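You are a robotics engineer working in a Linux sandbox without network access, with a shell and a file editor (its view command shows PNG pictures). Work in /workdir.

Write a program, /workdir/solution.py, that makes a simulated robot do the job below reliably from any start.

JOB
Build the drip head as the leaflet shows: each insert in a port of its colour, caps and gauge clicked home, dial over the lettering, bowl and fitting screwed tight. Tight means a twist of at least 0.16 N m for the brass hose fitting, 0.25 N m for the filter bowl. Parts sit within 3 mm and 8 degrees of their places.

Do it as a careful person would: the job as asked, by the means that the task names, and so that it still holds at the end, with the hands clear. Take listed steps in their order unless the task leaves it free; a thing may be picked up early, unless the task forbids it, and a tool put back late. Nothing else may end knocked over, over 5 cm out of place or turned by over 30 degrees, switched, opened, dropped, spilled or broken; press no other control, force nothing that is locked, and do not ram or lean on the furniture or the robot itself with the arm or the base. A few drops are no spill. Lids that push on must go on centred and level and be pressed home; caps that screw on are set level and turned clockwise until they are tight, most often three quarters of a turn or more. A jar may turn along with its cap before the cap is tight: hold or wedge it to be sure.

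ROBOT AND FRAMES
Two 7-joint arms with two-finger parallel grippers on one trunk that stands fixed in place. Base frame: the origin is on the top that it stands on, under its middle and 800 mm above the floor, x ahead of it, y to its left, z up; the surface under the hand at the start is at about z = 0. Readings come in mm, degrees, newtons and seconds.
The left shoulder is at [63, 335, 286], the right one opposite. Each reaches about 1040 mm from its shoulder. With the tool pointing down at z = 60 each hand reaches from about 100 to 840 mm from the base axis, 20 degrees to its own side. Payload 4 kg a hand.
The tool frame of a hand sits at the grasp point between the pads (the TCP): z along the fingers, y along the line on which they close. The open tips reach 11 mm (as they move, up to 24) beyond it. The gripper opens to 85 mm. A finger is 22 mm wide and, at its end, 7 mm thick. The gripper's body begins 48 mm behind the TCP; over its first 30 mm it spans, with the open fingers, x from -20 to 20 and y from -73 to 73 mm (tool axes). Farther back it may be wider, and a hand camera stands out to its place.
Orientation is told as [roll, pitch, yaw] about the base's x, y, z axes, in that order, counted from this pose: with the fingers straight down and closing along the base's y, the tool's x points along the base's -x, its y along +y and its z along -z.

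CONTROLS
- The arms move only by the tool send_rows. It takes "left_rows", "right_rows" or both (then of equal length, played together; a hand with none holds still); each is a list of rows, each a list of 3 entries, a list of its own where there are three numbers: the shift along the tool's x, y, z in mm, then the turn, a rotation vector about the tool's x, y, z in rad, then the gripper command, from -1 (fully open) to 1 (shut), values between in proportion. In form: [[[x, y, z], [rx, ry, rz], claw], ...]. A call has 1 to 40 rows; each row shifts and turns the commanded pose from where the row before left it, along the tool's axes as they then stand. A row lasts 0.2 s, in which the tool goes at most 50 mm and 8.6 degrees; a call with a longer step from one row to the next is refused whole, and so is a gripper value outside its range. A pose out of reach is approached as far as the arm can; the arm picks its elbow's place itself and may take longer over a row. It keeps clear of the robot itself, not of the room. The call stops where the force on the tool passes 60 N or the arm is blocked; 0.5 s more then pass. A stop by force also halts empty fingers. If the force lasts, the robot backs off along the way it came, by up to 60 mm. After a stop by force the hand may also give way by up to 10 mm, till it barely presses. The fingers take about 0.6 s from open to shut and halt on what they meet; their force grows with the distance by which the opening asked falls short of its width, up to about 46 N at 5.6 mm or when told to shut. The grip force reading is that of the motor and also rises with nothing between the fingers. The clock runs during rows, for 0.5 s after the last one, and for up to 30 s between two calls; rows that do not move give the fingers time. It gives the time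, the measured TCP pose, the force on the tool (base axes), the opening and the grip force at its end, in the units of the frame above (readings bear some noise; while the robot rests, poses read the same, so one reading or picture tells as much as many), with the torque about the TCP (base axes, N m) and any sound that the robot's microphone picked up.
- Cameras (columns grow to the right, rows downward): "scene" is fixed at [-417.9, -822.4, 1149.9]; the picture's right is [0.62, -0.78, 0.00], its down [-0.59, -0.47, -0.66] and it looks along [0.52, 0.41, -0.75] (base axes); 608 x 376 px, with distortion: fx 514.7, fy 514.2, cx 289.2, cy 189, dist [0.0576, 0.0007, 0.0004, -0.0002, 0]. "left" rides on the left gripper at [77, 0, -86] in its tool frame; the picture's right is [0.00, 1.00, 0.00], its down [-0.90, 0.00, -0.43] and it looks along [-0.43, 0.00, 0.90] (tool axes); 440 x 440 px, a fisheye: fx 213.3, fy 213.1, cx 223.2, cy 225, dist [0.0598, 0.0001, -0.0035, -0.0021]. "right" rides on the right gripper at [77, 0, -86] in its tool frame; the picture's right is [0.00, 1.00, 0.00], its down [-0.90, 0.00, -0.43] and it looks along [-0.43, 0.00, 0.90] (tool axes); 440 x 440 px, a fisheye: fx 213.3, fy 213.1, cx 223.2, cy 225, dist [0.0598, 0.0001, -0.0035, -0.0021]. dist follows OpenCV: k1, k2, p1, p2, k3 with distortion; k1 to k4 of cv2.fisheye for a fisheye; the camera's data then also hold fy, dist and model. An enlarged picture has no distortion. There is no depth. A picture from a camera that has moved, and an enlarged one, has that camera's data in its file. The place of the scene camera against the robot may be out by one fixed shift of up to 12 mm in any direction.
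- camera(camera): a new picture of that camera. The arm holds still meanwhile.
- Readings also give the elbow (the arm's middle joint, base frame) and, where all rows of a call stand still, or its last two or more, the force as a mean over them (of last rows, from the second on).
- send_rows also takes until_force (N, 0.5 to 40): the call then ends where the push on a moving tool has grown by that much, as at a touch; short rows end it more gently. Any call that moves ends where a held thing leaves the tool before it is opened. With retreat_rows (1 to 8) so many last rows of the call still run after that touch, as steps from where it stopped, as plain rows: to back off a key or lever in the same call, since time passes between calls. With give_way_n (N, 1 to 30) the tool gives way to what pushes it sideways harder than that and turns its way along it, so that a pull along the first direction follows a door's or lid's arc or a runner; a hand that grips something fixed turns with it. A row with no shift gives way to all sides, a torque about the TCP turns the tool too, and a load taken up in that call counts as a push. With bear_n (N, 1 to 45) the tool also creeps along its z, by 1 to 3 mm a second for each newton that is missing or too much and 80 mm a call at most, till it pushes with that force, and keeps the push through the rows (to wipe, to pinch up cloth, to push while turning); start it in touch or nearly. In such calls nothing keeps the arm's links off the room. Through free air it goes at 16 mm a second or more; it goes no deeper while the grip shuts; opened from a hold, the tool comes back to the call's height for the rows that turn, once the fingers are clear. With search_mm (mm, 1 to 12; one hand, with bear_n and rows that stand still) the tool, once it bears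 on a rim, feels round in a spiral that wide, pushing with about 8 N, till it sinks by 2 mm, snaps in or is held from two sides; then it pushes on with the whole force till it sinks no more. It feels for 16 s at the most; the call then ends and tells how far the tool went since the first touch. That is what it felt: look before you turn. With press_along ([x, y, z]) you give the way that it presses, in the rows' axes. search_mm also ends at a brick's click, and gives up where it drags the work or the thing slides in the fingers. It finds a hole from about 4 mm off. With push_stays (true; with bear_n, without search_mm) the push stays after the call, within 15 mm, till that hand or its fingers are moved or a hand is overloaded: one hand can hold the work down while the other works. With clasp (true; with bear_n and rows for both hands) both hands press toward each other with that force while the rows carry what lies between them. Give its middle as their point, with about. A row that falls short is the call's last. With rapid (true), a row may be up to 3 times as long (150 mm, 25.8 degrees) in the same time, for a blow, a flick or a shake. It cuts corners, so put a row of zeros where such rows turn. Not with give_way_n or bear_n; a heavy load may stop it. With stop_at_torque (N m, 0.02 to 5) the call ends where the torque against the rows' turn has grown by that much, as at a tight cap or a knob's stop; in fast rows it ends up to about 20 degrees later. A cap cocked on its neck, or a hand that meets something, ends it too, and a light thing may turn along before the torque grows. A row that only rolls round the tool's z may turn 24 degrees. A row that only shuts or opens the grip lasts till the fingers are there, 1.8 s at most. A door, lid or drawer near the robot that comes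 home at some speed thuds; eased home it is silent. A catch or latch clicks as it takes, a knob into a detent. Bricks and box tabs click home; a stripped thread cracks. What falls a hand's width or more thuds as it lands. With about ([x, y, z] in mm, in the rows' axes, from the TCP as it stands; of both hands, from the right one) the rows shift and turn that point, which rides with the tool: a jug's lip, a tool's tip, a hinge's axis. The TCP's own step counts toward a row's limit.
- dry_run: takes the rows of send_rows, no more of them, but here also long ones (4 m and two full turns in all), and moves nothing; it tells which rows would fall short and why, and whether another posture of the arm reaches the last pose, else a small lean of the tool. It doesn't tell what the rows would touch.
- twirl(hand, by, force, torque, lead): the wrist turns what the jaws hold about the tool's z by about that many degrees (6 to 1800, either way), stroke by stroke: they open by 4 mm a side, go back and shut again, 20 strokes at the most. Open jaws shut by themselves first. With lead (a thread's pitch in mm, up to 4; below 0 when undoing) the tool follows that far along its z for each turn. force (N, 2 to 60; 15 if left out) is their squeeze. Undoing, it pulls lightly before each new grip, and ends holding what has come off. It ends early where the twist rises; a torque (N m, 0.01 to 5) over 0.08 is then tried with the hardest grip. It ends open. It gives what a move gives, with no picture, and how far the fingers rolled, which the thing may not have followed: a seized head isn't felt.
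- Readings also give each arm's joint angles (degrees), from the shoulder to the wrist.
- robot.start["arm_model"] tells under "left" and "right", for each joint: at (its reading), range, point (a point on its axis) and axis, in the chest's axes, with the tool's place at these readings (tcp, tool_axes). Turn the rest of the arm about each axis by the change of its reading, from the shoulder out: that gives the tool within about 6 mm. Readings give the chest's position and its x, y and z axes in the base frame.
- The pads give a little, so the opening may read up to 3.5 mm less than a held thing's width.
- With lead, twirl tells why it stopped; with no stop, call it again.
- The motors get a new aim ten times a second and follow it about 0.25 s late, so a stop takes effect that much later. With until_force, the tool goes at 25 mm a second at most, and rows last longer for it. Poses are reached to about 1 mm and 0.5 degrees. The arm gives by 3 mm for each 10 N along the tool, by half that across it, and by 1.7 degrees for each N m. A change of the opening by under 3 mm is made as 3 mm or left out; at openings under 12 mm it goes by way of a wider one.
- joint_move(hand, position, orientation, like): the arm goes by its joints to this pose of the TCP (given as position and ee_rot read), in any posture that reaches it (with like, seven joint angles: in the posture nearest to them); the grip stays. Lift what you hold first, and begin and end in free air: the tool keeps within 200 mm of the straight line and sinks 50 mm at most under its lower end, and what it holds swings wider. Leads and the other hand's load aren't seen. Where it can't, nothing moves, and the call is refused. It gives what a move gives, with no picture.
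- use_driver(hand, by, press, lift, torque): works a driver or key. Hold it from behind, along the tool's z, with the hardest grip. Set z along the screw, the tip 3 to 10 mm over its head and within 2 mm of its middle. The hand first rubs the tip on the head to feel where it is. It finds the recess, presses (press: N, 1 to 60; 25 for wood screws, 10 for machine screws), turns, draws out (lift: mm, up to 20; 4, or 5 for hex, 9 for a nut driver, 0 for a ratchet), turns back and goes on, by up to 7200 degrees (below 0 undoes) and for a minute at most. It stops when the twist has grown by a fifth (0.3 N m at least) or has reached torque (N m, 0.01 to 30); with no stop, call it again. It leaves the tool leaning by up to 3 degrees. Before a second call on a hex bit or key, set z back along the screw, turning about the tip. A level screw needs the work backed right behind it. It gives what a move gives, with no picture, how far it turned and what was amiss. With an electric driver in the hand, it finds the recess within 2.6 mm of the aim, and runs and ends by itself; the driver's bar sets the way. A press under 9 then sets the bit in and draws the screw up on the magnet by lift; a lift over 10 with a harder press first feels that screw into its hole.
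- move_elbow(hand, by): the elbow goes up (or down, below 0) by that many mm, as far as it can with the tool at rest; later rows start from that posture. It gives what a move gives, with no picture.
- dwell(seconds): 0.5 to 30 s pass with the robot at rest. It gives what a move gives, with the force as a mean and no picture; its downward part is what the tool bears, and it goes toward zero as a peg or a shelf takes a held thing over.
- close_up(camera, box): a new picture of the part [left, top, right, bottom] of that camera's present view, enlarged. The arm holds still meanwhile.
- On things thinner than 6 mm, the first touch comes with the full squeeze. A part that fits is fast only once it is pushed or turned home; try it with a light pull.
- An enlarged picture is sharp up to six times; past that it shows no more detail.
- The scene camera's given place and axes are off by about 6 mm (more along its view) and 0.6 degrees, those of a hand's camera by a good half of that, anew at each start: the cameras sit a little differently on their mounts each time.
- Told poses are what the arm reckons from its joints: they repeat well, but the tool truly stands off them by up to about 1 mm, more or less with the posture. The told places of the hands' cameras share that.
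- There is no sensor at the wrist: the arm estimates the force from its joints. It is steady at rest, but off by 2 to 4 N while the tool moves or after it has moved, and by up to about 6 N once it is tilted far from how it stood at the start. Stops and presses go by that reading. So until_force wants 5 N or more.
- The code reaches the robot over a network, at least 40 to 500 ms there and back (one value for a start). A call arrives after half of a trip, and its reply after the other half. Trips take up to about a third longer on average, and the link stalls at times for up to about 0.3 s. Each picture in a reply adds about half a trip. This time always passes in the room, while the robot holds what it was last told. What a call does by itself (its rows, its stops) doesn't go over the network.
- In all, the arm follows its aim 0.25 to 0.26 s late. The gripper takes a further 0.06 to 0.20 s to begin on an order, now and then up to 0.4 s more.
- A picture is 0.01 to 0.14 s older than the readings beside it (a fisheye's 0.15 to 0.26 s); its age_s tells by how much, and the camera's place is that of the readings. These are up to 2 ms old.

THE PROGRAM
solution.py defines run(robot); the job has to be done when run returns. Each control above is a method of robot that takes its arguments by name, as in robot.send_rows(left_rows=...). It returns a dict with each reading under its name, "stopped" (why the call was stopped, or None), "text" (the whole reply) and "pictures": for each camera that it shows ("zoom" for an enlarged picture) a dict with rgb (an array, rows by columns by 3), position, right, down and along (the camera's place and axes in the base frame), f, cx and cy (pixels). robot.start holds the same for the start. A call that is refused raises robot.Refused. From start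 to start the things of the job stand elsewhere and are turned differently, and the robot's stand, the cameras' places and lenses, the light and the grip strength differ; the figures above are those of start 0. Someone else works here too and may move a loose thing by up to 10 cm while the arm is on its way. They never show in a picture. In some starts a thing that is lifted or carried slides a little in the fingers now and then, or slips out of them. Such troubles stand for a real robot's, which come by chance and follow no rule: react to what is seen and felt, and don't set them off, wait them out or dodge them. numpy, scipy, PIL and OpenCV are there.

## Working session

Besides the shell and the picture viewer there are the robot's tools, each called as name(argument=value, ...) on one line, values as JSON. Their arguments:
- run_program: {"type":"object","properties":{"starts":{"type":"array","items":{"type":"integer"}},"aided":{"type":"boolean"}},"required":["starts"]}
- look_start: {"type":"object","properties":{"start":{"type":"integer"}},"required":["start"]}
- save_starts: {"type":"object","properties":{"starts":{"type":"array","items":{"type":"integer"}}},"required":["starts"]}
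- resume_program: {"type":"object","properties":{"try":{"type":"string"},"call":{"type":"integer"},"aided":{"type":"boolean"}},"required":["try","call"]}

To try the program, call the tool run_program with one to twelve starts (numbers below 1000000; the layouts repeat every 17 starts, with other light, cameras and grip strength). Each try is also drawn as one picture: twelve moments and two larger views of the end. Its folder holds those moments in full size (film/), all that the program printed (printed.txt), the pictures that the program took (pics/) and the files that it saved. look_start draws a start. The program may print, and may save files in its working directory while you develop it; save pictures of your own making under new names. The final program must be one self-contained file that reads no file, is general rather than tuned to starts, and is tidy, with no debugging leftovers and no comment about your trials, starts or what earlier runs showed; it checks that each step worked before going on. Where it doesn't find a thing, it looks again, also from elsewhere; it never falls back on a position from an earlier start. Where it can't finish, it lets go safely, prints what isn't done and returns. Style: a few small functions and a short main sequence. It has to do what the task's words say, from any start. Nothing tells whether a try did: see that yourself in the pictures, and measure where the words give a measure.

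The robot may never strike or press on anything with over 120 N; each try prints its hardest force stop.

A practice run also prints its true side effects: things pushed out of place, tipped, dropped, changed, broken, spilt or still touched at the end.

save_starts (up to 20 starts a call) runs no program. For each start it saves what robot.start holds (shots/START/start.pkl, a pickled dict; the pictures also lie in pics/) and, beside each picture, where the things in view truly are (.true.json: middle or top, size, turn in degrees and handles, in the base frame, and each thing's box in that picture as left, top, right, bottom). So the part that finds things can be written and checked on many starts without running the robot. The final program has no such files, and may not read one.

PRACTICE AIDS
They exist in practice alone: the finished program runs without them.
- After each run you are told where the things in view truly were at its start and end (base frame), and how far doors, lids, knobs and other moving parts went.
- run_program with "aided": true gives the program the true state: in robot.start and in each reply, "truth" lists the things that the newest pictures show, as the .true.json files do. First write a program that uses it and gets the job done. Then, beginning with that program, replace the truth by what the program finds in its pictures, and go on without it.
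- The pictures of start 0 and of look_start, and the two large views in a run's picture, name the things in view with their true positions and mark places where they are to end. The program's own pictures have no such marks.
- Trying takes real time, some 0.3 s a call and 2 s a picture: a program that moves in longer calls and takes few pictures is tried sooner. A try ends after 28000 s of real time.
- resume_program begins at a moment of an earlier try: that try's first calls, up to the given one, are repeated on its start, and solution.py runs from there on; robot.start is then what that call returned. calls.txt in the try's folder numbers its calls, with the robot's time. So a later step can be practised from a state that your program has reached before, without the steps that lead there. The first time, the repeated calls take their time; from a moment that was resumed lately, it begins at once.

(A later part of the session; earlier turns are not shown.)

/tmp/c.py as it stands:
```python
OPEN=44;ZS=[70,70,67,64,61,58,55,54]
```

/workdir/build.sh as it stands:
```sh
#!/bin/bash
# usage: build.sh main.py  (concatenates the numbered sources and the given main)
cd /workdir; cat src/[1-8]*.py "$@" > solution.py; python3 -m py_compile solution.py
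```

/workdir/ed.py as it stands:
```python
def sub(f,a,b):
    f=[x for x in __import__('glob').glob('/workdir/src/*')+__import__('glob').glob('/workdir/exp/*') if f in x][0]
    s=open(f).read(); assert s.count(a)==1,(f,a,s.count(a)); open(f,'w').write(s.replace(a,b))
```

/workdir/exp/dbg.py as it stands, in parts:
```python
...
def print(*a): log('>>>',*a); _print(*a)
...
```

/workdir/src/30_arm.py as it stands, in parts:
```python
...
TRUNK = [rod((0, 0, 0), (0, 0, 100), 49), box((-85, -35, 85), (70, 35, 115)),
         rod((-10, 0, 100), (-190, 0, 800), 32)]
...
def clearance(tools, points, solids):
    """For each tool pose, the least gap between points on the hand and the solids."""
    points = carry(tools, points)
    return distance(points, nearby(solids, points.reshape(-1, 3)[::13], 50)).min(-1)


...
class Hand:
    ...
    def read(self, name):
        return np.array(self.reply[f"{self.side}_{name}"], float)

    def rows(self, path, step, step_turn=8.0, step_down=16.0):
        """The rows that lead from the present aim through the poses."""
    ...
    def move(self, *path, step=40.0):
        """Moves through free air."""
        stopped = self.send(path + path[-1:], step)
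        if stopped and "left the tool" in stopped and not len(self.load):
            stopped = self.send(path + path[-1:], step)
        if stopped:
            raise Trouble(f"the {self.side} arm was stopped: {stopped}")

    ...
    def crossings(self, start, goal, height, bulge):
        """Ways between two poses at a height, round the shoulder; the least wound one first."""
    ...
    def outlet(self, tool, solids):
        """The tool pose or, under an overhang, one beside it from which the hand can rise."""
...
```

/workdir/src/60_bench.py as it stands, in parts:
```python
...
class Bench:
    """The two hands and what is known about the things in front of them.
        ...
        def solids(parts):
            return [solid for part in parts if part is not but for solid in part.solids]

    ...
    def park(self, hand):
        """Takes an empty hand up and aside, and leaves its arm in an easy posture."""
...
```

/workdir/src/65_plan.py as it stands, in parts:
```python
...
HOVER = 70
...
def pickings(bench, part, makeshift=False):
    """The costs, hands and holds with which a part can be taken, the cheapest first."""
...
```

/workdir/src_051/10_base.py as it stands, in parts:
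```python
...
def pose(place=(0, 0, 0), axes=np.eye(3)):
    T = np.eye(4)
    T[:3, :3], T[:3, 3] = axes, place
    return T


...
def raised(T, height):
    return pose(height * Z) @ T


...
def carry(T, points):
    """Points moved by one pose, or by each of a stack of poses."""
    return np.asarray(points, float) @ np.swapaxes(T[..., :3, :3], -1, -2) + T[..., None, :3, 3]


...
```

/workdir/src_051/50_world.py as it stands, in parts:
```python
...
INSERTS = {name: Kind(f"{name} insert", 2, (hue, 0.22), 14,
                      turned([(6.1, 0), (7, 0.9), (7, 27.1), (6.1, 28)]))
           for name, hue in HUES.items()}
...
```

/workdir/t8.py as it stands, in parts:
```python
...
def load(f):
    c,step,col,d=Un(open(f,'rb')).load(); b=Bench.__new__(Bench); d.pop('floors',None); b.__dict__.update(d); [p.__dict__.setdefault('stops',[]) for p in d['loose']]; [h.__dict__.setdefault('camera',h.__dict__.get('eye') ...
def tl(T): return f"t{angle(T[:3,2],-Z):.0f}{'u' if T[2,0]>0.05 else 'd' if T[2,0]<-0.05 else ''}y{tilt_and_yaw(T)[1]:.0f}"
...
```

```bash
cd /workdir; cat src/70_work.py; cat src/80_main.py; cat t63.py t64.py
```

```text
# ---------------------------------------------------------------- moving parts

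# The heights of a part's foot: clear of its seat, where it is let go, at rest, and home.
DEPTHS = {SEAL: (88.5, 88.5, 63, 49), STRAINER: (63.5, 55, 49, 49), FITTING: (77, 55, 55, 49),
          SCREEN: (84.4, 67.6, 67.6, 67.6), BOWL: (117.6, 60.2, 60.2, 54.5), CAP: (77, 50, 50, 49),
          GAUGE: (65.4, 51.5, 51.5, 49), **dict.fromkeys(INSERTS.values(), (63.2, 55, 49, 49))}
# Where a part is offered to its seat: along the line of sight, which is least sure, and across it.
FEELS = [(0, 0), (-1.7, 0), (1.7, 0), (0, 0), (-3.4, 0), (3.4, 0), (0, -1.5), (0, 1.5),
         (-5.1, 0), (5.1, 0), (-1.7, -1.5), (1.7, 1.5), (-1.7, 1.5), (1.7, -1.5)]


class Seat(Part):
    """A part in its place on the manifold, in the manifold's frame."""

    def __init__(self, kind, place):
        self.place, self.examined, self.turned = place, False, 0
        self.clear, self.release, self.rest, self.home = DEPTHS[kind]
        self.drops_in = self.rest == self.home
        super().__init__(kind, self.at(self.rest))

    def at(self, height):
        return pose(self.place + height * Z)


def inspect(bench, hand, part, views):
    """Corrects a part's pose by a close look; tells whether the hand is still well over it."""
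    kind, hover, screens = part.kind, hand.aim, nearby(bench.screens(part), part.centre, 200)
    views.append(hand.look(part.corners(22)))
    seen = fit_loose(kind, part.pose, views, screens, 8, 0.08)
    if len(views) == 1 and (seen.score < 0.5 or angle(views[0].eye - part.centre, Z) > 48):
        views[:0] = bench.surround(part.centre, [(yaw, 170, 55, 55) for yaw in (90, -90)], hand)
        seen = fit_loose(kind, part.pose, views, screens, 16, 0)
    stayed = hand.aim is hover
    faint = seen.score < 0.4 or stayed and likeness(kind, seen.pose, views[-1:], screens) < 0.3
    if faint or distance(seen.centre, screens) < 0 and kind is not SEAL:
        part.score = 0
        hand.failures.append(hover @ pose(HOVER * Z))
        raise Trouble(f"the {kind.name} is not where it was seen")
    error = norm(seen.corners(0) - part.corners(0), axis=1).max()
    part.pose, part.score = seen.pose, seen.score
    return stayed and error < 3 + len(views)


def reach_for(bench, part, moves):
    """Brings an open hand over a part, for the best of the moves that an arm can make, if any."""
    tried = []
    for move in moves:
        hand, tool = move.hand, part.pose @ move.hold.tool
        alike = (h is hand and np.allclose(T[:3, :3], tool[:3, :3], atol=0.2) for h, T in tried)
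        if len(tried) < 12 and not any(alike):
            tried.append((hand, tool))
            hand.asked = move.hold.width + 2 * move.hold.room
            then = [tool, raised(tool, 60)]
            if bench.travel(hand, tool @ pose(-HOVER * Z), then) and hand.reaches(then):
                return move
            hand.failures.append(tool)
    return None


def approach(bench, part, seat):
    """Chooses a move, and again if no arm can make it or a close look finds the part elsewhere."""
    views = []
    for _ in range(7):
        moves = plan(bench, part, seat)
        if not moves:
            break
        move = reach_for(bench, part, moves)
        if move and inspect(bench, move.hand, part, views):
            return move
    raise Trouble(f"neither hand gets at the {part.kind.name}")


def take(move, part):
    """Grips a part and lifts it. The hold counts as a failure till the move is carried out."""
    hand, hold = move.hand, move.hold
    tool = part.pose @ hold.tool
    hand.failures.append(tool)
    hand.settle(tool @ pose(-45 * Z))
    hand.feel(45 * tool[:3, 2])
    miss = (inv(tool) @ hand.pose)[:3, 3]
    if abs(miss[2]) > 4.5 or abs(hand.grip(hold.width - 6) - hold.width) > 4:
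        let_go(move)
        raise Trouble(f"the fingers did not close on the {part.kind.name}")
    move.source, move.grasp = hand.aim, inv(hold.tool @ pose(miss * (1, 0, 1)))
    hand.load, part.score = Part(part.kind, move.grasp).corners(0), 0
    hand.move(raised(hand.aim, 20), raised(hand.aim, 50), step=15)


def let_go(move):
    hand = move.hand
    hand.load = np.zeros((0, 3))
    hand.grip(move.hold.width + 2 * move.hold.room)
    hand.move(hand.aim @ pose(-20 * Z), hand.aim @ pose(-HOVER * Z), step=15)


def bring(bench, move, part, height):
    """Carries the held part to a place over the best goal that the arm can reach."""
    for goal in move.goals[:20]:
        tool = goal @ move.hold.tool
        if bench.travel(move.hand, raised(tool, height), [tool, tool @ pose(-HOVER * Z)], part):
            return goal
    raise Trouble(f"the {move.hand.side} arm cannot bring the {part.kind.name} where it has to go")


def check_grasp(move, part, also=np.zeros((0, 3))):
    """Looks at the held part, which may have slid, and at some points near it."""
    hand = move.hand
    held = Part(part.kind, hand.pose @ move.grasp)
    view = hand.look(np.vstack([held.corners(12), also]))
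    if abs(hand.read("opening") - move.hold.width) > 4:
        raise Trouble(f"the {part.kind.name} is no longer held as it was")
    if part.kind is not SEAL:
        seen = fit_held(part.kind, held.pose, view)
        if seen.score > 0.3:
            move.grasp = inv(hand.pose) @ seen.pose
        elif seen.score < 0.15 and move.purpose == "seat":
            raise Trouble(f"the {part.kind.name} has turned in the hand")
    return view


def put_down(bench, move, part):
    """Sets the held part down on the bench."""
    hand = move.hand
    goal = bring(bench, move, part, 30)
    check_grasp(move, part)
    hand.settle(raised(goal @ inv(move.grasp), 30))
    hand.feel(-38 * Z, 6)
    miss = (hand.pose @ move.grasp - goal)[:3, 3]
    part.pose = pose(miss * FLAT) @ goal
    part.stops.append(part.centre)
    if miss[2] > 8:
        raise Trouble(f"something lies where the {part.kind.name} was to be put down")
    let_go(move)


def insert(bench, move, part, seat):
    """Lowers the held part into its seat and lets go; where it meets the rim, it feels round."""
    hand, clear = move.hand, seat.clear - seat.release
    lookout = clear + 8 + min(1.7 * part.kind.radius, 28)
    goal = inv(bench.manifold) @ bring(bench, move, part, lookout)
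    seat.pose = seat.at(seat.rest) @ turn(Z, compass(goal[:3, 0]))
    for along, across in FEELS:
        view = check_grasp(move, part, carry(bench.manifold, seat.place + rectangle(28, 28, [55])))
        held = Part(part.kind, hand.pose @ move.grasp)
        if not bench.refit([view], seat.place, held.solids) and not seat.examined:
            raise Trouble(f"the {part.kind.name}'s seat is not where it was")
        target = bench.manifold @ goal
        sight = unit((target[:3, 3] - view.eye) * FLAT)
        tool = pose(along * sight + across * np.cross(Z, sight)) @ target @ inv(move.grasp)
        hand.settle(raised(tool, clear + 4 * (clear > 0)))
        if part.kind is SEAL:
            return let_go(move)
        hand.feel(-(clear + 9) * Z, 6)
        if hand.pose[2, 3] - tool[2, 3] + seat.release < seat.rest + 4:
            return let_go(move)
        hand.move(raised(tool, lookout), step=10)
    raise Trouble(f"the {part.kind.name} does not go into its seat")


def is_seated(bench, seat, views):
    """Whether the views show a part in the seat. The seal may lie askew; its pose is noted."""
    screens = nearby(bench.screens(seat), carry(bench.manifold, [seat.place + 90 * Z]), 100)
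    if seat.kind is SEAL:
        seen = fit_leaning(Part(SEAL, bench.manifold @ seat.at(54)), views, screens)
        seat.pose = inv(bench.manifold) @ seen.pose
        return seen.score > 0.4 and norm((seat.centre - seat.place) * FLAT) < 12
    tries = [bench.manifold @ seat.at(z) for z in np.arange(seat.rest, seat.home - 1, -2.8)]
    tries.append(shifted(seat.kind.shape, tries, views, patch(3, 1), screens))
    least = 0.55 if seat.drops_in and len(views) == 1 else 0.35
    return any(likeness(seat.kind, T, views, screens) > least for T in tries)


def advance(bench, seat):
    """Brings a part to its seat, or to a place on the bench if it has to be turned or freed."""
    part = bench.part = bench.choose(seat.kind)
    move = bench.move = approach(bench, part, seat)
    take(move, part)
    if move.purpose == "seat":
        insert(bench, move, part, seat)
        part.pose = bench.manifold @ seat.pose
        if not is_seated(bench, seat, [move.hand.look(part.corners(25))]):
            raise Trouble(f"the {seat.kind.name} is not to be seen in its seat")
        bench.loose.remove(part)
        bench.fitted.append(seat)
    else:
        put_down(bench, move, part)
    move.hand.failures.pop()
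    bench.part = bench.move = None


def put_back(bench):
    """Sets down a part that is still held; tells whether it is back where it was taken from."""
    move, part, back = bench.move, bench.part, False
    if move and len(move.hand.load):
        hand = move.hand
        if hand.grip(hand.asked) > hand.asked + 2.5:
            hand.send([raised(hand.aim, 25)], step=10)
            back = bench.travel(hand, raised(move.source, 30), but=part)
            hand.feel(-hand.pose[2, 3] * Z)
        part.pose = hand.pose @ move.grasp
        let_go(move)
    return back


def recover(bench, seat):
    """After trouble: frees the hands, and looks at the seat and for the part in question."""
    back = put_back(bench)
    lift_off(bench.hands[1])
    if seat in bench.fitted:
        bench.fitted.remove(seat)
    bench.follow_manifold()
    views = bench.examine(seat.place)
    seat.examined, part, bench.part, bench.move = True, bench.part, None, None
    if is_seated(bench, seat, views) and (not seat.drops_in or is_felt(bench, seat)):
        bench.fitted.append(seat)
    if part in bench.loose:
        bench.doubted.append(Part(part.kind, part.pose))
        if not back:
            bench.search(part)


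# ---------------------------------------------------------------- making parts fast

def stand_over(bench, hands, seat, tools, opening, avoid=(), extras=0):
    """Brings a hand over the easiest of some tool poses, which are told in the manifold's frame."""
    poses, options = bench.manifold @ np.array(tools), []
    risks = risk(raised(poses, 8), opening, 2, bench.obstacles(seat) + [*avoid], bench.floors)
    for hand in hands:
        off = (hand.aim - poses)[:, :3]
        way = 2 * (norm(off[..., 3], axis=1) > 200) + norm(off[..., :3], axis=(1, 2)) / 5
        costs = risks.clip(0, 20) + extras + effort(hand, poses) + hand.wariness(poses) + way
        options += [(cost, hand, tool) for cost, tool in zip(costs, tools) if cost < np.inf]
    for _, hand, tool in sorted(options, key=lambda option: option[0])[:30]:
        hand.asked, place, T = opening, tool[:3, 3] * FLAT, bench.manifold @ tool
        if bench.travel(hand, raised(T, 45), [raised(T, -3)]):
            view = hand.look(carry(bench.manifold, place + rectangle(45, 45, (DECK, tool[2, 3]))))
            if not bench.refit([view], place) and not seat.examined:
                raise Trouble(f"the {seat.kind.name}'s seat is not where it was")
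            return hand, bench.manifold @ tool
    raise Trouble(f"no hand gets to the {seat.kind.name}")


def tips_over(bench, seat, height, opening, leans=(0, -8, 8), yaws=HEADINGS):
    """Brings a hand over a seat; gives it and the pose in which its tips are at that height."""
    tools = [tool_pose(seat.place + height * Z, yaw) @ turn(Y, lean)
             @ pose((-11 * np.sign(lean), 0, -tip_reach(opening)))
             for yaw in yaws for lean in leans]
    extras = np.tile(np.abs(leans), len(yaws)) / 3
    return stand_over(bench, bench.hands, seat, tools, opening, extras=extras)


def bear_down(hand, tool, start, limit, spread=0):
    """Presses down from `start` over a pose till it is there, it clicks, or the force is too high.

    The hand gives way to forces from the side, and where it meets resistance the fingers part by up
    to `spread`. It lifts off again and tells how far short its tips stayed.
    """
    hand.settle(raised(tool, start))
    unloaded, opening = hand.read("force"), hand.asked
    for _ in range(20):
        force = hand.read("force") - unloaded
        short = (hand.pose - tool)[2, 3] + tip_reach(opening) - tip_reach(hand.asked)
        if hand.clicked or force[2] > limit or short < 0.7:
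            break
        hand.asked = min(hand.asked + 3.5 * (force[2] > 7), opening + spread)
        step = min(short + 0.5, 5 if force[2] < limit - 8 else 3)
        hand.send([pose(0.1 * force * FLAT - step * Z) @ hand.aim], touching=True)
    hand.move(raised(tool, start), raised(tool, 30), step=10)
    hand.asked = opening
    return short


def is_felt(bench, seat):
    """Whether the finger tips meet the top of a part that drops into its seat."""
    hand, tool = tips_over(bench, seat, seat.home + seat.kind.height - 6, 2 * seat.kind.radius - 8)
    return abs(bear_down(hand, tool, 12, 8) - 6) < 3


def press(bench, seat, shoulder, opening):
    """Presses a part till it clicks, on its face that lies at the height `shoulder`."""
    hand, tool = tips_over(bench, seat, seat.home + shoulder - 6, opening)
    bear_down(hand, tool, 13, 49)
    if not any(each.clicked for each in bench.hands):
        hand.failures.append(tool)
        raise Trouble(f"the {seat.kind.name} has not clicked home")


def level_seal(bench, seat):
    """Presses the high side of a seal that lies askew down and outward."""
    high = unit(-seat.pose[:3, 2] * FLAT)
    rim = carry(seat.pose, circle(SEAL.radius, SEAL.height, 3)[0]) - seat.place
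    opening = min(2 * (rim @ high).max() - 8, 45)
    yaws = compass(high) + np.array([80, 90, 100, -80, -90, -100])
    hand, tool = tips_over(bench, seat, seat.centre[2] + 3, opening, [0], yaws)
    bear_down(hand, tool, 16, 28, 45 - opening)


def sink_seal(bench, seat):
    """Walks the seal down its boss in short strokes, crosswise in turn, so that it stays level."""
    hand, tool = tips_over(bench, seat, seat.home + SEAL.height, 45, [0])
    crosswise = [T for T in pivoted(tool, tool, Z, (90, -90)) if hand.reaches([raised(T, 30), T])]
    for depth in np.arange(seat.pose[2, 3] - seat.home - 4, -6, -4):
        for T in (tool, *crosswise[:1]):
            hand.move(raised(T, 30))
            bear_down(hand, raised(T, depth), 12, 26)


def press_seal(bench, seat):
    """Presses the seal till it is seen to lie flat round the foot of its boss."""
    for _ in range(8):
        bench.fitted.remove(seat)
        if not is_seated(bench, seat, bench.examine(seat.place)):
            raise Trouble("the seal has left its boss")
        bench.fitted.append(seat)
        tilt = angle(seat.pose[:3, 2], Z)
        if tilt < 4 and seat.pose[2, 3] < seat.home + 1.5:
            return
        (level_seal if tilt > 7 else sink_seal)(bench, seat)
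    raise Trouble("the seal does not go home")


def press_gauge(bench, seat):
    """Presses the gauge home, provided that its dial faces the lettering."""
    views = bench.examine(seat.place)
    seen = fit_resting(GAUGE, bench.manifold @ seat.pose, views, bench.screens(seat), 2)
    if angle(seen.pose[:3, 0], bench.manifold[:3, 0]) > 4:
        bench.fitted.remove(seat)
        bench.loose.append(seen)
    else:
        press(bench, seat, GAUGE.height, 0)


def hold_down(bench, hand, seat):
    """Has a hand bear on the manifold between its farthest ports, leaning away from the seat."""
    spot = PORTS[[0, 1, 3, 4]].mean(0) + (DECK + 3) * Z
    tools = [tool_pose(spot, yaw, (x, y, 0)) @ pose(-tip_reach(0) * Z)
             for yaw in HEADINGS for x in (15, 25) for y in (-10, 0, 10, 20)]
    swept = placed(bench.manifold, [rod(seat.place + 150 * Z, seat.place + 500 * Z, 130)])
    hand, tool = stand_over(bench, [hand], seat, tools, 0, swept)
    hand.settle(raised(tool, 8))
    hand.bearing = True
    if not hand.feel(-20 * Z):
        raise Trouble("the manifold is not to be felt")
    hand.send([hand.aim] * 6, bear_n=20, push_stays=True, press_along=(-hand.aim[2, :3]).tolist())


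def lift_off(hand):
    if hand.bearing:
        hand.bearing = False
        hand.send([raised(hand.aim, 25), raised(hand.aim, 70)], step=10)


def screw(bench, seat, depth, torque):
    """Turns a part clockwise till it is tight, while the other hand holds the manifold down."""
    hand, helper = bench.hands
    hold_down(bench, helper, seat)
    opening = 2 * seat.kind.radius + 12
    place = seat.place + (seat.rest + depth + tip_reach(opening)) * Z
    _, tool = stand_over(bench, [hand], seat, [tool_pose(place, yaw) for yaw in HEADINGS], opening)
    hand.settle(raised(tool, 30))
    hand.feel(-30 * Z)
    for _ in range(4):
        reply = hand.note(hand.robot.twirl(hand=hand.side, by=720, force=30, torque=torque, lead=3))
        hand.aim, tight = hand.pose, "rose to the torque" in reply["text"]
        seat.turned += reply["fingers rolled"]
        if tight:
            break
    hand.move(raised(hand.aim, 20), raised(hand.aim, 70), step=15)
    lift_off(helper)
    if not tight or seat.turned < 540:
        raise Trouble(f"the {seat.kind.name} has not run down its thread and become tight")


# ---------------------------------------------------------------- the job

PATIENCE = 6000  # seconds, after which nothing is tried again


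def fit(bench, kind, place, fasten=None, **how):
    """Fits one part and makes it fast; after trouble it takes stock and tries again."""
    seat, troubled = Seat(kind, place), False
    for hand in bench.hands:
        hand.clicked = False
    for _ in range(30):
        try:
            if troubled:
                recover(bench, seat)
            troubled = False
            if seat not in bench.fitted:
                advance(bench, seat)
            if fasten and seat in bench.fitted:
                fasten(bench, seat, **how)
            if seat in bench.fitted:
                seat.pose = seat.at(seat.home)
                return
        except (Trouble, bench.hands[0].robot.Refused) as trouble:
            print(f"Trouble with the {kind.name}: {trouble}.")
            troubled = True
            if max(hand.reply["clock"] for hand in bench.hands) > PATIENCE:
                break
    raise Trouble(f"the {kind.name} could not be fitted, nor what comes after it")


def assemble(bench):
    bench.find_manifold()
    bench.find_sprayer()
    bench.calibrate()
    colours = port_colours(bench.manifold, bench.survey())
    fit(bench, SEAL, BOSS, press_seal)
    fit(bench, STRAINER, INLET)
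    fit(bench, FITTING, INLET, screw, depth=14, torque=0.26)
    fit(bench, SCREEN, BOSS)
    fit(bench, BOWL, BOSS, screw, depth=40, torque=0.38)
    for port, colour in zip(PORTS, colours):
        fit(bench, INSERTS[colour], port)
    for port in PORTS:
        fit(bench, CAP, port, press, shoulder=33, opening=13)
    fit(bench, GAUGE, SOCKET, press_gauge)


def withdraw(bench):
    put_back(bench)
    lift_off(bench.hands[1])
    for hand in bench.hands:
        bench.park(hand)


def run(robot):
    bench = Bench(robot)
    for stage in (assemble, withdraw):
        try:
            stage(bench)
        except (Trouble, robot.Refused) as trouble:
            print(f"Not done: {trouble}.")
from t8 import *
np.set_printoptions(suppress=True,precision=0)
b=load('runs/049_start65/state08.pkl'); p=[q for q in b.loose if q.kind is INSERTS['blue']][0]
for h in b.hands: h.failures=[]
seen=set()
for c,h,hold in pickings(b,p):
    T=p.pose@hold.tool; k=h.side[0]+tl(T)+f'w{hold.width:.0f}'
    if k not in seen and len(seen)<36:
        seen.add(k); w,e=forearm(h.side,T)
        print(k,f'{c:.1f} wrist',w,f'span {norm(w-SHOULDERS[h.side]):.0f} bend {angle(w-e,T[:3,2]):.0f} gap {clearance(T[None],body_points(28),TRUNK)[0]:.0f}',end=' ;\n' if len(seen)%2==0 else ' ; ')
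from t8 import *
import resource
b=load('runs/048_start67/state02.pkl'); p=[q for q in b.loose if q.kind is FITTING][0]
print(resource.getrusage(0).ru_maxrss//1000); show(b,p,Seat(FITTING,INLET)); print(resource.getrusage(0).ru_maxrss//1000,len(list(holds(p,b.floors,True))),len(body_points(20)))
```

```bash
cd /workdir; cat src/60_bench.py; cat mk.sh; cat t8.py; sed -n 1,200p src/10_base.py | grep -n "def distance" -A28
```

```text
# ---------------------------------------------------------------- what the robot knows

ALL_ROUND = (135, 45, -45, -135)
UNEXPLORED = [box((100, -900, -100), (900, 900, 240)), box((450, -900, 0), (900, 900, 300))]
UNDER_MAST = box((-300, -70, -50), (30, 70, 100))


def all_round(height, x, y):
    return [(yaw, height, x, y) for yaw in ALL_ROUND]


class Bench:
    """The two hands and what is known about the things in front of them.

    `origin` is the manifold's pose at the start. The poses of fitted parts are told in the
    manifold's frame. `part` and `move` are those under way.
    """

    def __init__(self, robot):
        self.hands = [Hand(robot, "left"), Hand(robot, "right")]
        self.scenery = TRUNK + UNEXPLORED
        self.loose, self.fitted, self.doubted, self.sprayer = [], [], [], []
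        self.manifold = self.origin = self.part = self.move = None
        self.surveys = 0

    @property
    def floors(self):
        if self.origin is None:
            return []
        return placed(self.origin, [TABLE, BOARD, RAILS]) + placed(self.manifold, [BLOCK])

    def obstacles(self, but=None):
        """Everything but the floors."""
        def solids(parts):
            return [solid for part in parts if part is not but for solid in part.solids]

        if self.manifold is None:
            return self.scenery
        built = placed(self.manifold, MANIFOLD.solids + [BLOCK] + solids(self.fitted))
        return self.scenery + built + solids(self.loose)

    def screens(self, but=None):
        """What is taken to hide a part from a camera: all obstacles but the gauge's holder."""
        return [solid for solid in self.obstacles(but) if solid is not self.scenery[-1]]

    def travel(self, hand, goal, then=(), but=None):
        """Takes a hand to a pose, once the other one is out of the way."""
        other = self.hands[hand is self.hands[0]]
        if not other.bearing:
            self.park(other)
        if hand.twisted and not len(hand.load):
            self.park(hand)
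        return hand.travel(goal, self.obstacles(but) + self.floors + other.solids(), then)

    def park(self, hand):
        """Takes an empty hand up and aside, and leaves its arm in an easy posture."""
        side = 1 if hand.side == "left" else -1
        place, yaw = [260, 676 * side, 370], -90 * side
        solids = self.obstacles() + self.floors
        there = norm(hand.aim[:3, 3] - place) < 30 or hand.travel(tool_pose(place, yaw), solids)
        if not there:
            hand.escape(yaw, solids)
        if hand.pose[2, 3] > 300 and (hand.twisted or not there):
            hand.unwind(place, yaw)
        if norm(hand.aim[:3, 3] - place) > 30:
            raise Trouble(f"the {hand.side} arm finds no way to its resting place")

    def photograph(self, ys, xs=(180, 380)):
        """Views of the bench from high up, from each of these places along it."""
        views = []
        for k, y in sorted(enumerate(ys), key=lambda stop: (stop[1] > 0, abs(stop[1]))):
            hand, side = (self.hands[0], 1) if y > 0 else (self.hands[1], -1)
            if self.travel(hand, tool_pose((250 + 70 * (k % 2), y - 77 * side, 330), -90 * side)):
                views += [hand.look(rectangle(120, 120, [20]) + (x, y, 0)) for x in xs]
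        return views

    def surround(self, spot, stations, hand=None):
        """Views of a spot; a station is a yaw, a height and the reach of the view in x and y."""
        hand = hand or min(self.hands, key=lambda h: abs(norm(spot - SHOULDERS[h.side]) - 520))
        out, views = unit((spot - SHOULDERS[hand.side]) * FLAT), []
        places = [spot * FLAT + back * out for back in sorted(range(-200, 200, 10), key=abs)]
        hand.asked = FULL_OPENING
        for yaw, height, x, y in stations:
            tools = np.array([tool_pose(p + height * Z, yaw + compass(-out)) for p in places])
            if self.travel(hand, tools[np.argmin(np.maximum(strain(hand.side, tools), 0.3))]):
                views.append(hand.look(places[0] + rectangle(x, y, [40])))
        return views

    def find_manifold(self):
        for hand in self.hands:
            hand.move(raised(hand.aim, 360 - hand.aim[2, 3]))
        views = []
        for ys in ((0, -200, -400), (100, 300, 500, -100, -300, -500, -700)):
            views += self.photograph(ys)
            found = find_manifold(views)
            if found is not None:
                return self.lay_out(found)
        raise Trouble("the manifold is nowhere to be seen")

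    def lay_out(self, manifold):
        self.manifold = self.origin = manifold
        self.scenery = TRUNK + self.sprayer + placed(manifold, SCENERY + [HOLDER])

    def find_sprayer(self):
        place = carry(self.origin @ BOARD[0], [(0, -BOARD[1][1] - 70, 0)])[0] * FLAT
        self.sprayer = find_sprayer(self.surround(place, all_round(330, 130, 130)), place)
        self.lay_out(self.origin)

    def calibrate(self):
        """Looks at the manifold from all round, near and far, to correct each camera's mount."""
        line, fits = carry(self.manifold, lattice([0], range(-60, 160, 10), [0])), []
        stations = all_round(150, 45, 95) + [(yaw, 310, 45, 140) for yaw in (-60, 60)]
        for hand in self.hands[::-1]:
            spot = line[np.argmin(np.maximum(norm(line - SHOULDERS[hand.side], axis=1), 690))]
            fits.append(fit_mount(hand, self.surround(spot, stations, hand), self.manifold))
        self.lay_out(fits[0])

    def refit(self, views, place, screens=(), reach=5, turns=range(-2, 3)):
        """Corrects the manifold's pose by views of a place on it; tells whether they show it."""
        if not views:
            return False
        shape = Shape(*MANIFOLD.pieces, *[(seat.pose @ frame, *rest) for seat in self.fitted
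                                          for frame, *rest in seat.kind.shape.pieces])
        frame, step = self.manifold @ pose(place + DECK * Z), 1 + reach / 55
        screens = [*screens, *placed(self.manifold, shape.solids)]
        tries = pivoted(self.manifold, frame, Z, turns)
        moved = shifted(shape, tries, views, patch(reach, step), screens, 0.6 * step)
        spread = 2, 2, 0.02, 0.01, 0.01, 0.15 * len(views)
        fits = [refine(shape, start, views, frame, spread, screens, (1.5 * step, 1, 0.6))
                for start in (self.manifold, moved)]
        scores = [np.mean([match(shape, fit, view, screens) for view in views]) for fit in fits]
        if max(scores) > 0.3:
            self.manifold = fits[np.argmax(scores)]
        return max(scores) > 0.3

    def follow_manifold(self):
        """Finds the manifold anew, near where it was, in views of the whole of it."""
        views = self.surround(self.manifold[:3, 3], all_round(300, 110, 210))
        self.refit(views, SOCKET, reach=110, turns=np.arange(-30, 31, 1.5))

    def examine(self, place):
        """Views of a place on the manifold from all round."""
        views = self.surround(carry(self.manifold, [place])[0], all_round(210, 50, 50))
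        if not self.refit(views, place):
            raise Trouble("the manifold is not where it was")
        return views

    def missing(self, kind):
        return kind.count - sum(part.kind is kind for part in self.loose + self.fitted)

    def doubts(self, part):
        """How often a part has given trouble in the place where it is."""
        return sum(other.kind is part.kind and other.overlaps(part) for other in self.doubted)

    def spots(self, kind, standing, views, middle, reach):
        """The places in the views at which a part of that kind could be at rest."""
        holstered = kind is GAUGE and standing
        if holstered:
            spots = carry(self.origin @ HOLDER[0], patch(4, 2))
        else:
            xs, ys = np.arange(-480, 260, kind.step), np.arange(-590, 700, kind.step)
            spots = carry(self.origin, lattice(xs, ys, [0]))
        spots = spots[norm((spots - middle) * FLAT, axis=1) < reach]
        shown = sum((view.shows(spots) for view in views), np.zeros(len(spots)))
        spots = ground(spots[shown > 0], self.floors)
        return spots if holstered else spots[distance(spots + 8 * Z, self.obstacles()) > 4]

    def has_room(self, part):
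        """Whether a part could be there; the ports and the mast are easily taken for parts."""
        ports = placed(self.manifold, [rod(port, port + 90 * Z, 10) for port in PORTS])
        gap = distance(part.centre, self.obstacles() + self.floors + ports + [UNDER_MAST])
        free = part.kind is SEAL or gap > min(part.kind.radius / 2, 8)
        return free and not any(map(part.overlaps, self.loose))

    def detect(self, views, middle, reach, least):
        """Looks in the views for the parts whose places are not known, the plainest kinds first."""
        for group in ([SEAL, BOWL, FITTING, *INSERTS.values()], [CAP, GAUGE, SCREEN], [STRAINER]):
            found, screens = [], self.screens()
            for kind in filter(self.missing, group):
                for lying, rests in enumerate(kind.rests()):
                    spots = self.spots(kind, not lying, views, middle, reach)
                    for part in candidates(kind, rests, spots, views, screens):
                        part.score *= 0.7 if lying and kind in (SCREEN, STRAINER) else 1
                        part.score *= 0.85 ** min(self.doubts(part), 2)
                        found.append(part)
            for part in sorted(found, key=lambda part: -part.score):
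                if part.score > least and self.missing(part.kind) and self.has_room(part):
                    self.loose.append(part)

    def survey(self):
        """Looks for parts all over; the second time farther out, and then also from close by."""
        for hand in self.hands:
            hand.grip(FULL_OPENING)
        far, xs = (550, (-20, 180, 380)) if self.surveys else (450, (180, 380))
        ys = self.origin[1, 3] + np.arange(-far, far + 1, 100) + (0, 50, -25, 25)[self.surveys % 4]
        views = self.photograph(ys, xs)
        if self.surveys > 1:
            for place in carry(self.origin, lattice((-140, 40), range(-400, 401, 160), [0])):
                views += self.surround(place, all_round(280, 115, 115))
        self.loose = [part for part in self.loose if part.score > 0.55 and self.surveys % 3]
        self.surveys += 1
        self.detect(views, self.origin[:3, 3], far + 110, 0.25)
        return views

    def search(self, part):
        """Looks for a part round its last place. One that was seen well is not given up at once."""
        self.loose.remove(part)
        if self.missing(part.kind):
            views = self.surround(part.centre, all_round(280, 115, 115))
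            self.detect(views, part.centre, 150, 0.42)
        part.score *= 0.85
        if self.missing(part.kind) and part.score > 0.44 and self.doubts(part) < 6:
            self.loose.append(part)

    def choose(self, kind):
        """The loose part to go on with: one already moved, or else the freest.

        What hems that one in, or lies about on the manifold, is cleared away first.
        """
        def merit(part):
            room = min(distance(part.centre, self.obstacles(part)), 50)
            return 100 * bool(part.stops) + 50 * part.score - 30 * self.doubts(part) + room

        if not any(part.kind is kind for part in self.loose):
            self.survey()
        part = max((part for part in self.loose if part.kind is kind), key=merit, default=None)
        if not part:
            raise Trouble(f"no loose {kind.name} is to be seen")
        close = [other for other in self.loose if self.doubts(part) > self.doubts(other) + 1
                 and distance(part.centre, other.solids) < kind.radius + 40]
        strays = [other for other in self.loose if self.doubts(other) < 3
                  and distance(other.centre * FLAT + Z, placed(self.manifold, [BLOCK])) < 0]
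        return (close + strays + [part])[0]
#!/bin/bash
# usage: mk.sh [state.pkl|-] [steps]   (development build with tracing)
cd /workdir; R=None; [ -n "$1" ] && [ "$1" != - ] && R="'/workdir/$1'"
echo "RESUME=$R; ONLY=[$2]; DROP=${DROP:-0}; SEED=${SEED:-0}" > /tmp/cfg.py; ./build.sh /tmp/cfg.py exp/dbg.py
import sys,time,pickle
from offl import *
g=lib(); globals().update(g)
class Un(pickle.Unpickler):
    def persistent_load(s,p): return [k for k in KINDS if k.name==p[1]][0] if p[0]=='k' else None if p[0]=='r' else globals()[p[1]]
def load(f):
    c,step,col,d=Un(open(f,'rb')).load(); b=Bench.__new__(Bench); d.pop('floors',None); b.__dict__.update(d); [p.__dict__.setdefault('stops',[]) for p in d['loose']]; [h.__dict__.setdefault('camera',h.__dict__.get('eye')) for h in b.hands]; return b
def tl(T): return f"t{angle(T[:3,2],-Z):.0f}{'u' if T[2,0]>0.05 else 'd' if T[2,0]<-0.05 else ''}y{tilt_and_yaw(T)[1]:.0f}"
def show(b,p,seat,n=1):
    t=time.time(); ms=plan(b,p,seat)
    print(p.kind.name,p.centre.round(),'|' if p.stands else '_',len(ms),f'{time.time()-t:.1f}s',[f"{m.purpose} {m.hand.side} {m.cost:.1f} hold{m.hold.cost:.1f} {tl(p.pose@m.hold.tool)}>{tl(m.goals[0]@m.hold.tool)} {m.goals[0][:2,3].round()}" for m in ms[:n]])
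if __name__=='__main__':
    b=load('runs/029_start9/state01.pkl'); b.scenery=TRUNK+b.scenery[len(TRUNK):]
    p=[p for p in b.loose if p.kind is STRAINER][0]
    show(b,p,Seat(STRAINER,INLET))
    p.pose=pose((53,20,0))@STRAINER.lying(110); show(b,p,Seat(STRAINER,INLET),2)
    for p in b.loose:
        if p.kind in (CAP,*INSERTS.values()): show(b,p,Seat(p.kind,PORTS[1]))
104:def distance(points, solids):
105-    """The signed distance from each point to the nearest of the solids."""
106-    flat = points.reshape(-1, 3).T
107-    nearest = np.full(flat.shape[1], 1e3)
108-    for frame, half in solids:
109-        local = frame[:3, :3].T @ flat - (frame[:3, 3] @ frame[:3, :3])[:, None]
110-        if len(half) == 2:
111-            local = np.array([np.sqrt(local[0] ** 2 + local[1] ** 2), local[2]])
112-        over = np.abs(local) - half[:, None]
113-        gaps = np.sqrt((np.maximum(over, 0) ** 2).sum(0)) + np.minimum(over.max(0), 0)
114-        nearest = np.minimum(nearest, gaps)
115-    return nearest.reshape(points.shape[:-1])
116-
117-
118-def nearby(solids, points, margin):
119-    return [solid for solid in solids if distance(points, [solid]).min() < margin]
```

```bash
cd /workdir; python3 - <<'E'
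from ed import sub
sub('30_','''    """For each tool pose, the least gap between points on the hand and the solids."""
    points = carry(tools, points)
''','''    """For each tool pose, the least gap between points on the hand and the solids."""
    if len(tools) > 500:
        return np.hstack([clearance(some, points, solids) for some in np.array_split(tools, 2)])
    points = carry(tools, points)
''')
E
./build.sh; cat > t65.py <<'E'
from t8 import *
b=load('runs/049_start65/state08.pkl'); p=[q for q in b.loose if q.kind is INSERTS['blue']][0]
for h in b.hands: h.failures=[]
seen={}
for c,h,hold in pickings(b,p):
    T=p.pose@hold.tool; k=h.side[0]+tl(T)
    if k not in seen and len(seen)<16: seen[k]=(h.side,round(c,1),T.round(4).tolist())
open('/tmp/c.py','w').write('CAND='+repr(seen).replace('np.float64','')+'''
import re,time
def run(robot):
    b=Bench(robot)
    for h in b.hands: h.move(raised(h.aim,360-h.aim[2,3]))
    for h in b.hands: b.park(h); print(h.read("joint angles"))
    def dry(h,path):
        t=robot.dry_run(**{f"{h.side}_rows":h.rows(path,4000,170,4000)})["text"]
        return " ".join(t.split())[:420]
    for k,(side,c,T) in CAND.items():
        h=b.hands[side=="right"]; T=np.array(T); u,_,v=np.linalg.svd(T[:3,:3]); T[:3,:3]=u@v; h.asked=28
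        goal=T@pose(-HOVER*Z); last=h.outlet(goal,TRUNK)
        print(k,c,T[:3,3].round(),(last-goal)[:3,3].round())
        path=next(h.crossings(h.aim,last,150,0))
        print("   A",dry(h,[*path,goal,T,raised(T,60)]))
        if side=="right":
            via=pose((130,0,30))@goal
            path=next(h.crossings(h.aim,via,150,0))
            print("   B",dry(h,[*path,goal,T,raised(T,60)]))
''')
E
python3 t65.py && ./build.sh /tmp/c.py
```

```text
(no output)
```

run_program(starts=[116])

```text
start 116: the program ran to its end; ended at 26 s after 32 calls; force stops 0; side effects: none; picture: runs/054_start116/film.png
truly, at the start (base frame, mm): red flow insert middle [276.0, -340.0, 27.0], turned -27.0 degrees; green flow insert middle [386.0, -255.0, 27.0], turned 23.0 degrees; blue flow insert middle [391.0, -371.0, 27.0], turned 26.0 degrees; blue flow insert middle [129.0, -346.0, 14.0], turned 131.0 degrees; red flow insert middle [346.0, -402.0, 27.0], turned 77.0 degrees; green flow insert middle [387.0, -518.0, 14.0], turned -138.0 degrees; inlet strainer middle [297.0, 140.0, 27.0], turned -65.0 degrees; orange seal middle [298.0, 195.0, 24.0], turned -90.0 degrees; filter screen middle [163.0, 116.0, 25.0], turned -5.0 degrees; barbed cap middle [191.0, 163.0, 27.0], turned 92.0 degrees; barbed cap middle [252.0, -410.0, 27.0], turned -60.0 degrees; barbed cap middle [384.0, -485.0, 24.0], turned -92.0 degrees; barbed cap middle [315.0, -331.0, 27.0], turned 66.0 degrees; barbed cap middle [105.0, -419.0, 14.0], turned 135.0 degrees; barbed cap middle [135.0, -540.0, 14.0], turned 10.0 degrees; brass hose fitting middle [136.0, 270.0, 17.0], turned 156.0 degrees
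truly, at the end (base frame, mm): red flow insert middle [276.0, -340.0, 27.0], turned -27.0 degrees; green flow insert middle [386.0, -255.0, 27.0], turned 23.0 degrees; blue flow insert middle [391.0, -371.0, 27.0], turned 26.0 degrees; red flow insert middle [346.0, -402.0, 27.0], turned 77.0 degrees; green flow insert middle [387.0, -518.0, 14.0], turned -138.0 degrees; inlet strainer middle [297.0, 140.0, 27.0], turned -65.0 degrees; orange seal middle [298.0, 195.0, 24.0], turned -90.0 degrees; filter screen middle [163.0, 116.0, 25.0], turned -5.0 degrees; barbed cap middle [191.0, 163.0, 27.0], turned 92.0 degrees; barbed cap middle [252.0, -410.0, 27.0], turned -60.0 degrees; barbed cap middle [384.0, -485.0, 24.0], turned -92.0 degrees; barbed cap middle [315.0, -331.0, 27.0], turned 66.0 degrees; barbed cap middle [105.0, -419.0, 14.0], turned 135.0 degrees; barbed cap middle [135.0, -540.0, 14.0], turned 10.0 degrees; brass hose fitting middle [136.0, 270.0, 17.0], turned 156.0 degrees; filter bowl middle [276.0, 277.0, 27.0], turned -97.0 degrees
]
   A every row is in reach
   B every row is in reach
rt40dy135 4.9 [ 137. -353.   29.] [0. 0. 0.]
   A right hand would fall short: row 14 (row 14: the arm would meet the robot's body; short by 59.0 mm and 0.0 degrees; no clear posture reaches the last pose from here; it does with the tool turned by [-13.0, -2.0, 7.0] degrees about the base axes)
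   B right hand would fall short: row 14 (row 14: the arm would meet the robot's body; short by 59.0 mm and 0.0 degrees; no clear posture reaches the last pose from here; it does with the tool turned by [-13.0, -2.0, 7.0] degrees about the base axes)
rt40dy-165 5.2 [ 139. -345.   29.] [0. 0. 0.]
   A every row is in reach
   B every row is in reach
lt40dy-165 5.3 [ 139. -345.   29.] [0. 0. 0.]
   A every row is in reach
lt30dy-150 5.5 [ 136. -344.   28.] [30.  0.  0.]
   A left hand would fall short: row 13, 14 (row 13: the arm would meet the robot's body; short by 25.0 mm and 0.0 degrees; no clear posture reaches the last pose from here)
rt50dy135 5.6 [ 138. -355.   32.] [0. 0. 0.]
   A right hand would fall short: row 14 (row 14: the arm would meet the robot's body; short by 46.0 mm and 0.0 degrees; no clear posture reaches the last pose from here; it does with the tool turned by [-12.0, -3.0, 8.0] degrees about the base axes)
   B right hand would fall short: row 14 (row 14: the arm would meet the robot's body; short by 58.0 mm and 0.0 degrees; no clear posture reaches the last pose from here; it does with the tool turned by [-12.0, -3.0, 8.0] degrees about the base axes)
lt60uy15 5.6 [ 142. -344.   26.] [0. 0. 0.]
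   A every row is in reach
lt50uy15 5.9 [ 141. -344.   28.] [0. 0. 0.]
   A every row is in reach
lt40uy15 6.5 [ 139. -345.   27.] [0. 0. 0.]
   A every row is in reach
rt50uy15 6.8 [ 141. -344.   28.] [0. 0. 0.]
   A every row is in reach
   B every row is in reach
rt40uy15 7.6 [ 139. -345.   27.] [0. 0. 0.]
   A every row is in reach
   B every row is in reach
rt40uy-45 7.9 [ 137. -353.   27.] [0. 0. 0.]
   A right hand would fall short: row 14 (row 14: the arm would meet the robot's body; short by 56.0 mm and 0.0 degrees; no clear posture reaches the last pose from here; it does with the tool turned by [-8.0, 8.0, 10.0] degrees about the base axes)
   B right hand would fall short: row 14 (row 14: the arm would meet the robot's body; short by 56.0 mm and 0.0 degrees; no clear posture reaches the last pose from here; it does with the tool turned by [-8.0, 8.0, 10.0] degrees about the base axes)
```

```bash
cd /workdir; head -22 runs/054_start116/printed.txt | cut -c1-330; cat runs/053_start116/printed.txt | sort | uniq -c; cat pat.py
```

```text
[-31.6  12.7  37.2  82.9  -7.7  86.8 -21.4]
[-44.   12.   20.8  81.9  -4.1  87.  -25.6]
lt30dy-165 3.2 [ 137. -345.   28.] [30.  0.  0.]
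   A every row is in reach
rt40dy-180 3.7 [ 139. -347.   34.] [0. 0. 0.]
   A every row is in reach
   B every row is in reach
rt40dy165 3.8 [ 139. -349.   29.] [0. 0. 0.]
   A every row is in reach
   B every row is in reach
lt20dy-180 4.2 [ 135. -347.   28.] [30. 30.  0.]
   A left hand would fall short: row 13, 14 (row 13: the arm would meet the robot's body; short by 16.0 mm and 0.0 degrees; no clear posture reaches the last pose from here; it does with the tool turned by [-10.0, 11.0, 4.0] degrees about the base axes)
rt40dy150 4.6 [ 138. -352.   34.] [0. 0. 0.]
   A every row is in reach
   B every row is in reach
rt40dy135 4.9 [ 137. -353.   29.] [0. 0. 0.]
   A right hand would fall short: row 14 (row 14: the arm would meet the robot's body; short by 59.0 mm and 0.0 degrees; no clear posture reaches the last pose from here; it does with the tool turned by [-13.0, -2.0, 7.0] degrees about the base axes)
   B right hand would fall short: row 14 (row 14: the arm would meet the robot's body; short by 59.0 mm and 0.0 degrees; no clear posture reaches the last pose from here; it does with the tool turned by [-13.0, -2.0, 7.0] degrees about the base axes)
rt40dy-165 5.2 [ 139. -345.   29.] [0. 0. 0.]
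   A every row is in reach
   B every row is in reach
lt40dy-165 5.3 [ 139. -345.   29.] [0. 0. 0.]
      1 Not done: the blue insert could not be fitted, nor what comes after it.
      8 Trouble with the blue insert: neither hand gets at the blue insert.
      1 Trouble with the fitting: the fitting is not where it was seen.
import sys
L=[l.split() for l in open(f'runs/{sys.argv[1]}/calls.txt')]
ab={'send_rows':'s','dry_run':'d','close_up':'C','twirl':'T','joint_move':'J','move_elbow':'E'}
out=[];t0=0
for l in L:
    t=float(l[1]); out.append((int(l[0]),ab.get(l[3],l[3]),t-t0,t)); t0=t
a,b=map(int,sys.argv[2:4]); s=''
for n,c,dt,t in out[a:b]:
    s+=(f"\n{n}@{t:.0f}:" if n%50==0 else '')+(f" {dt:.1f}" if c=='s' else ' '+c)
print(s)
```

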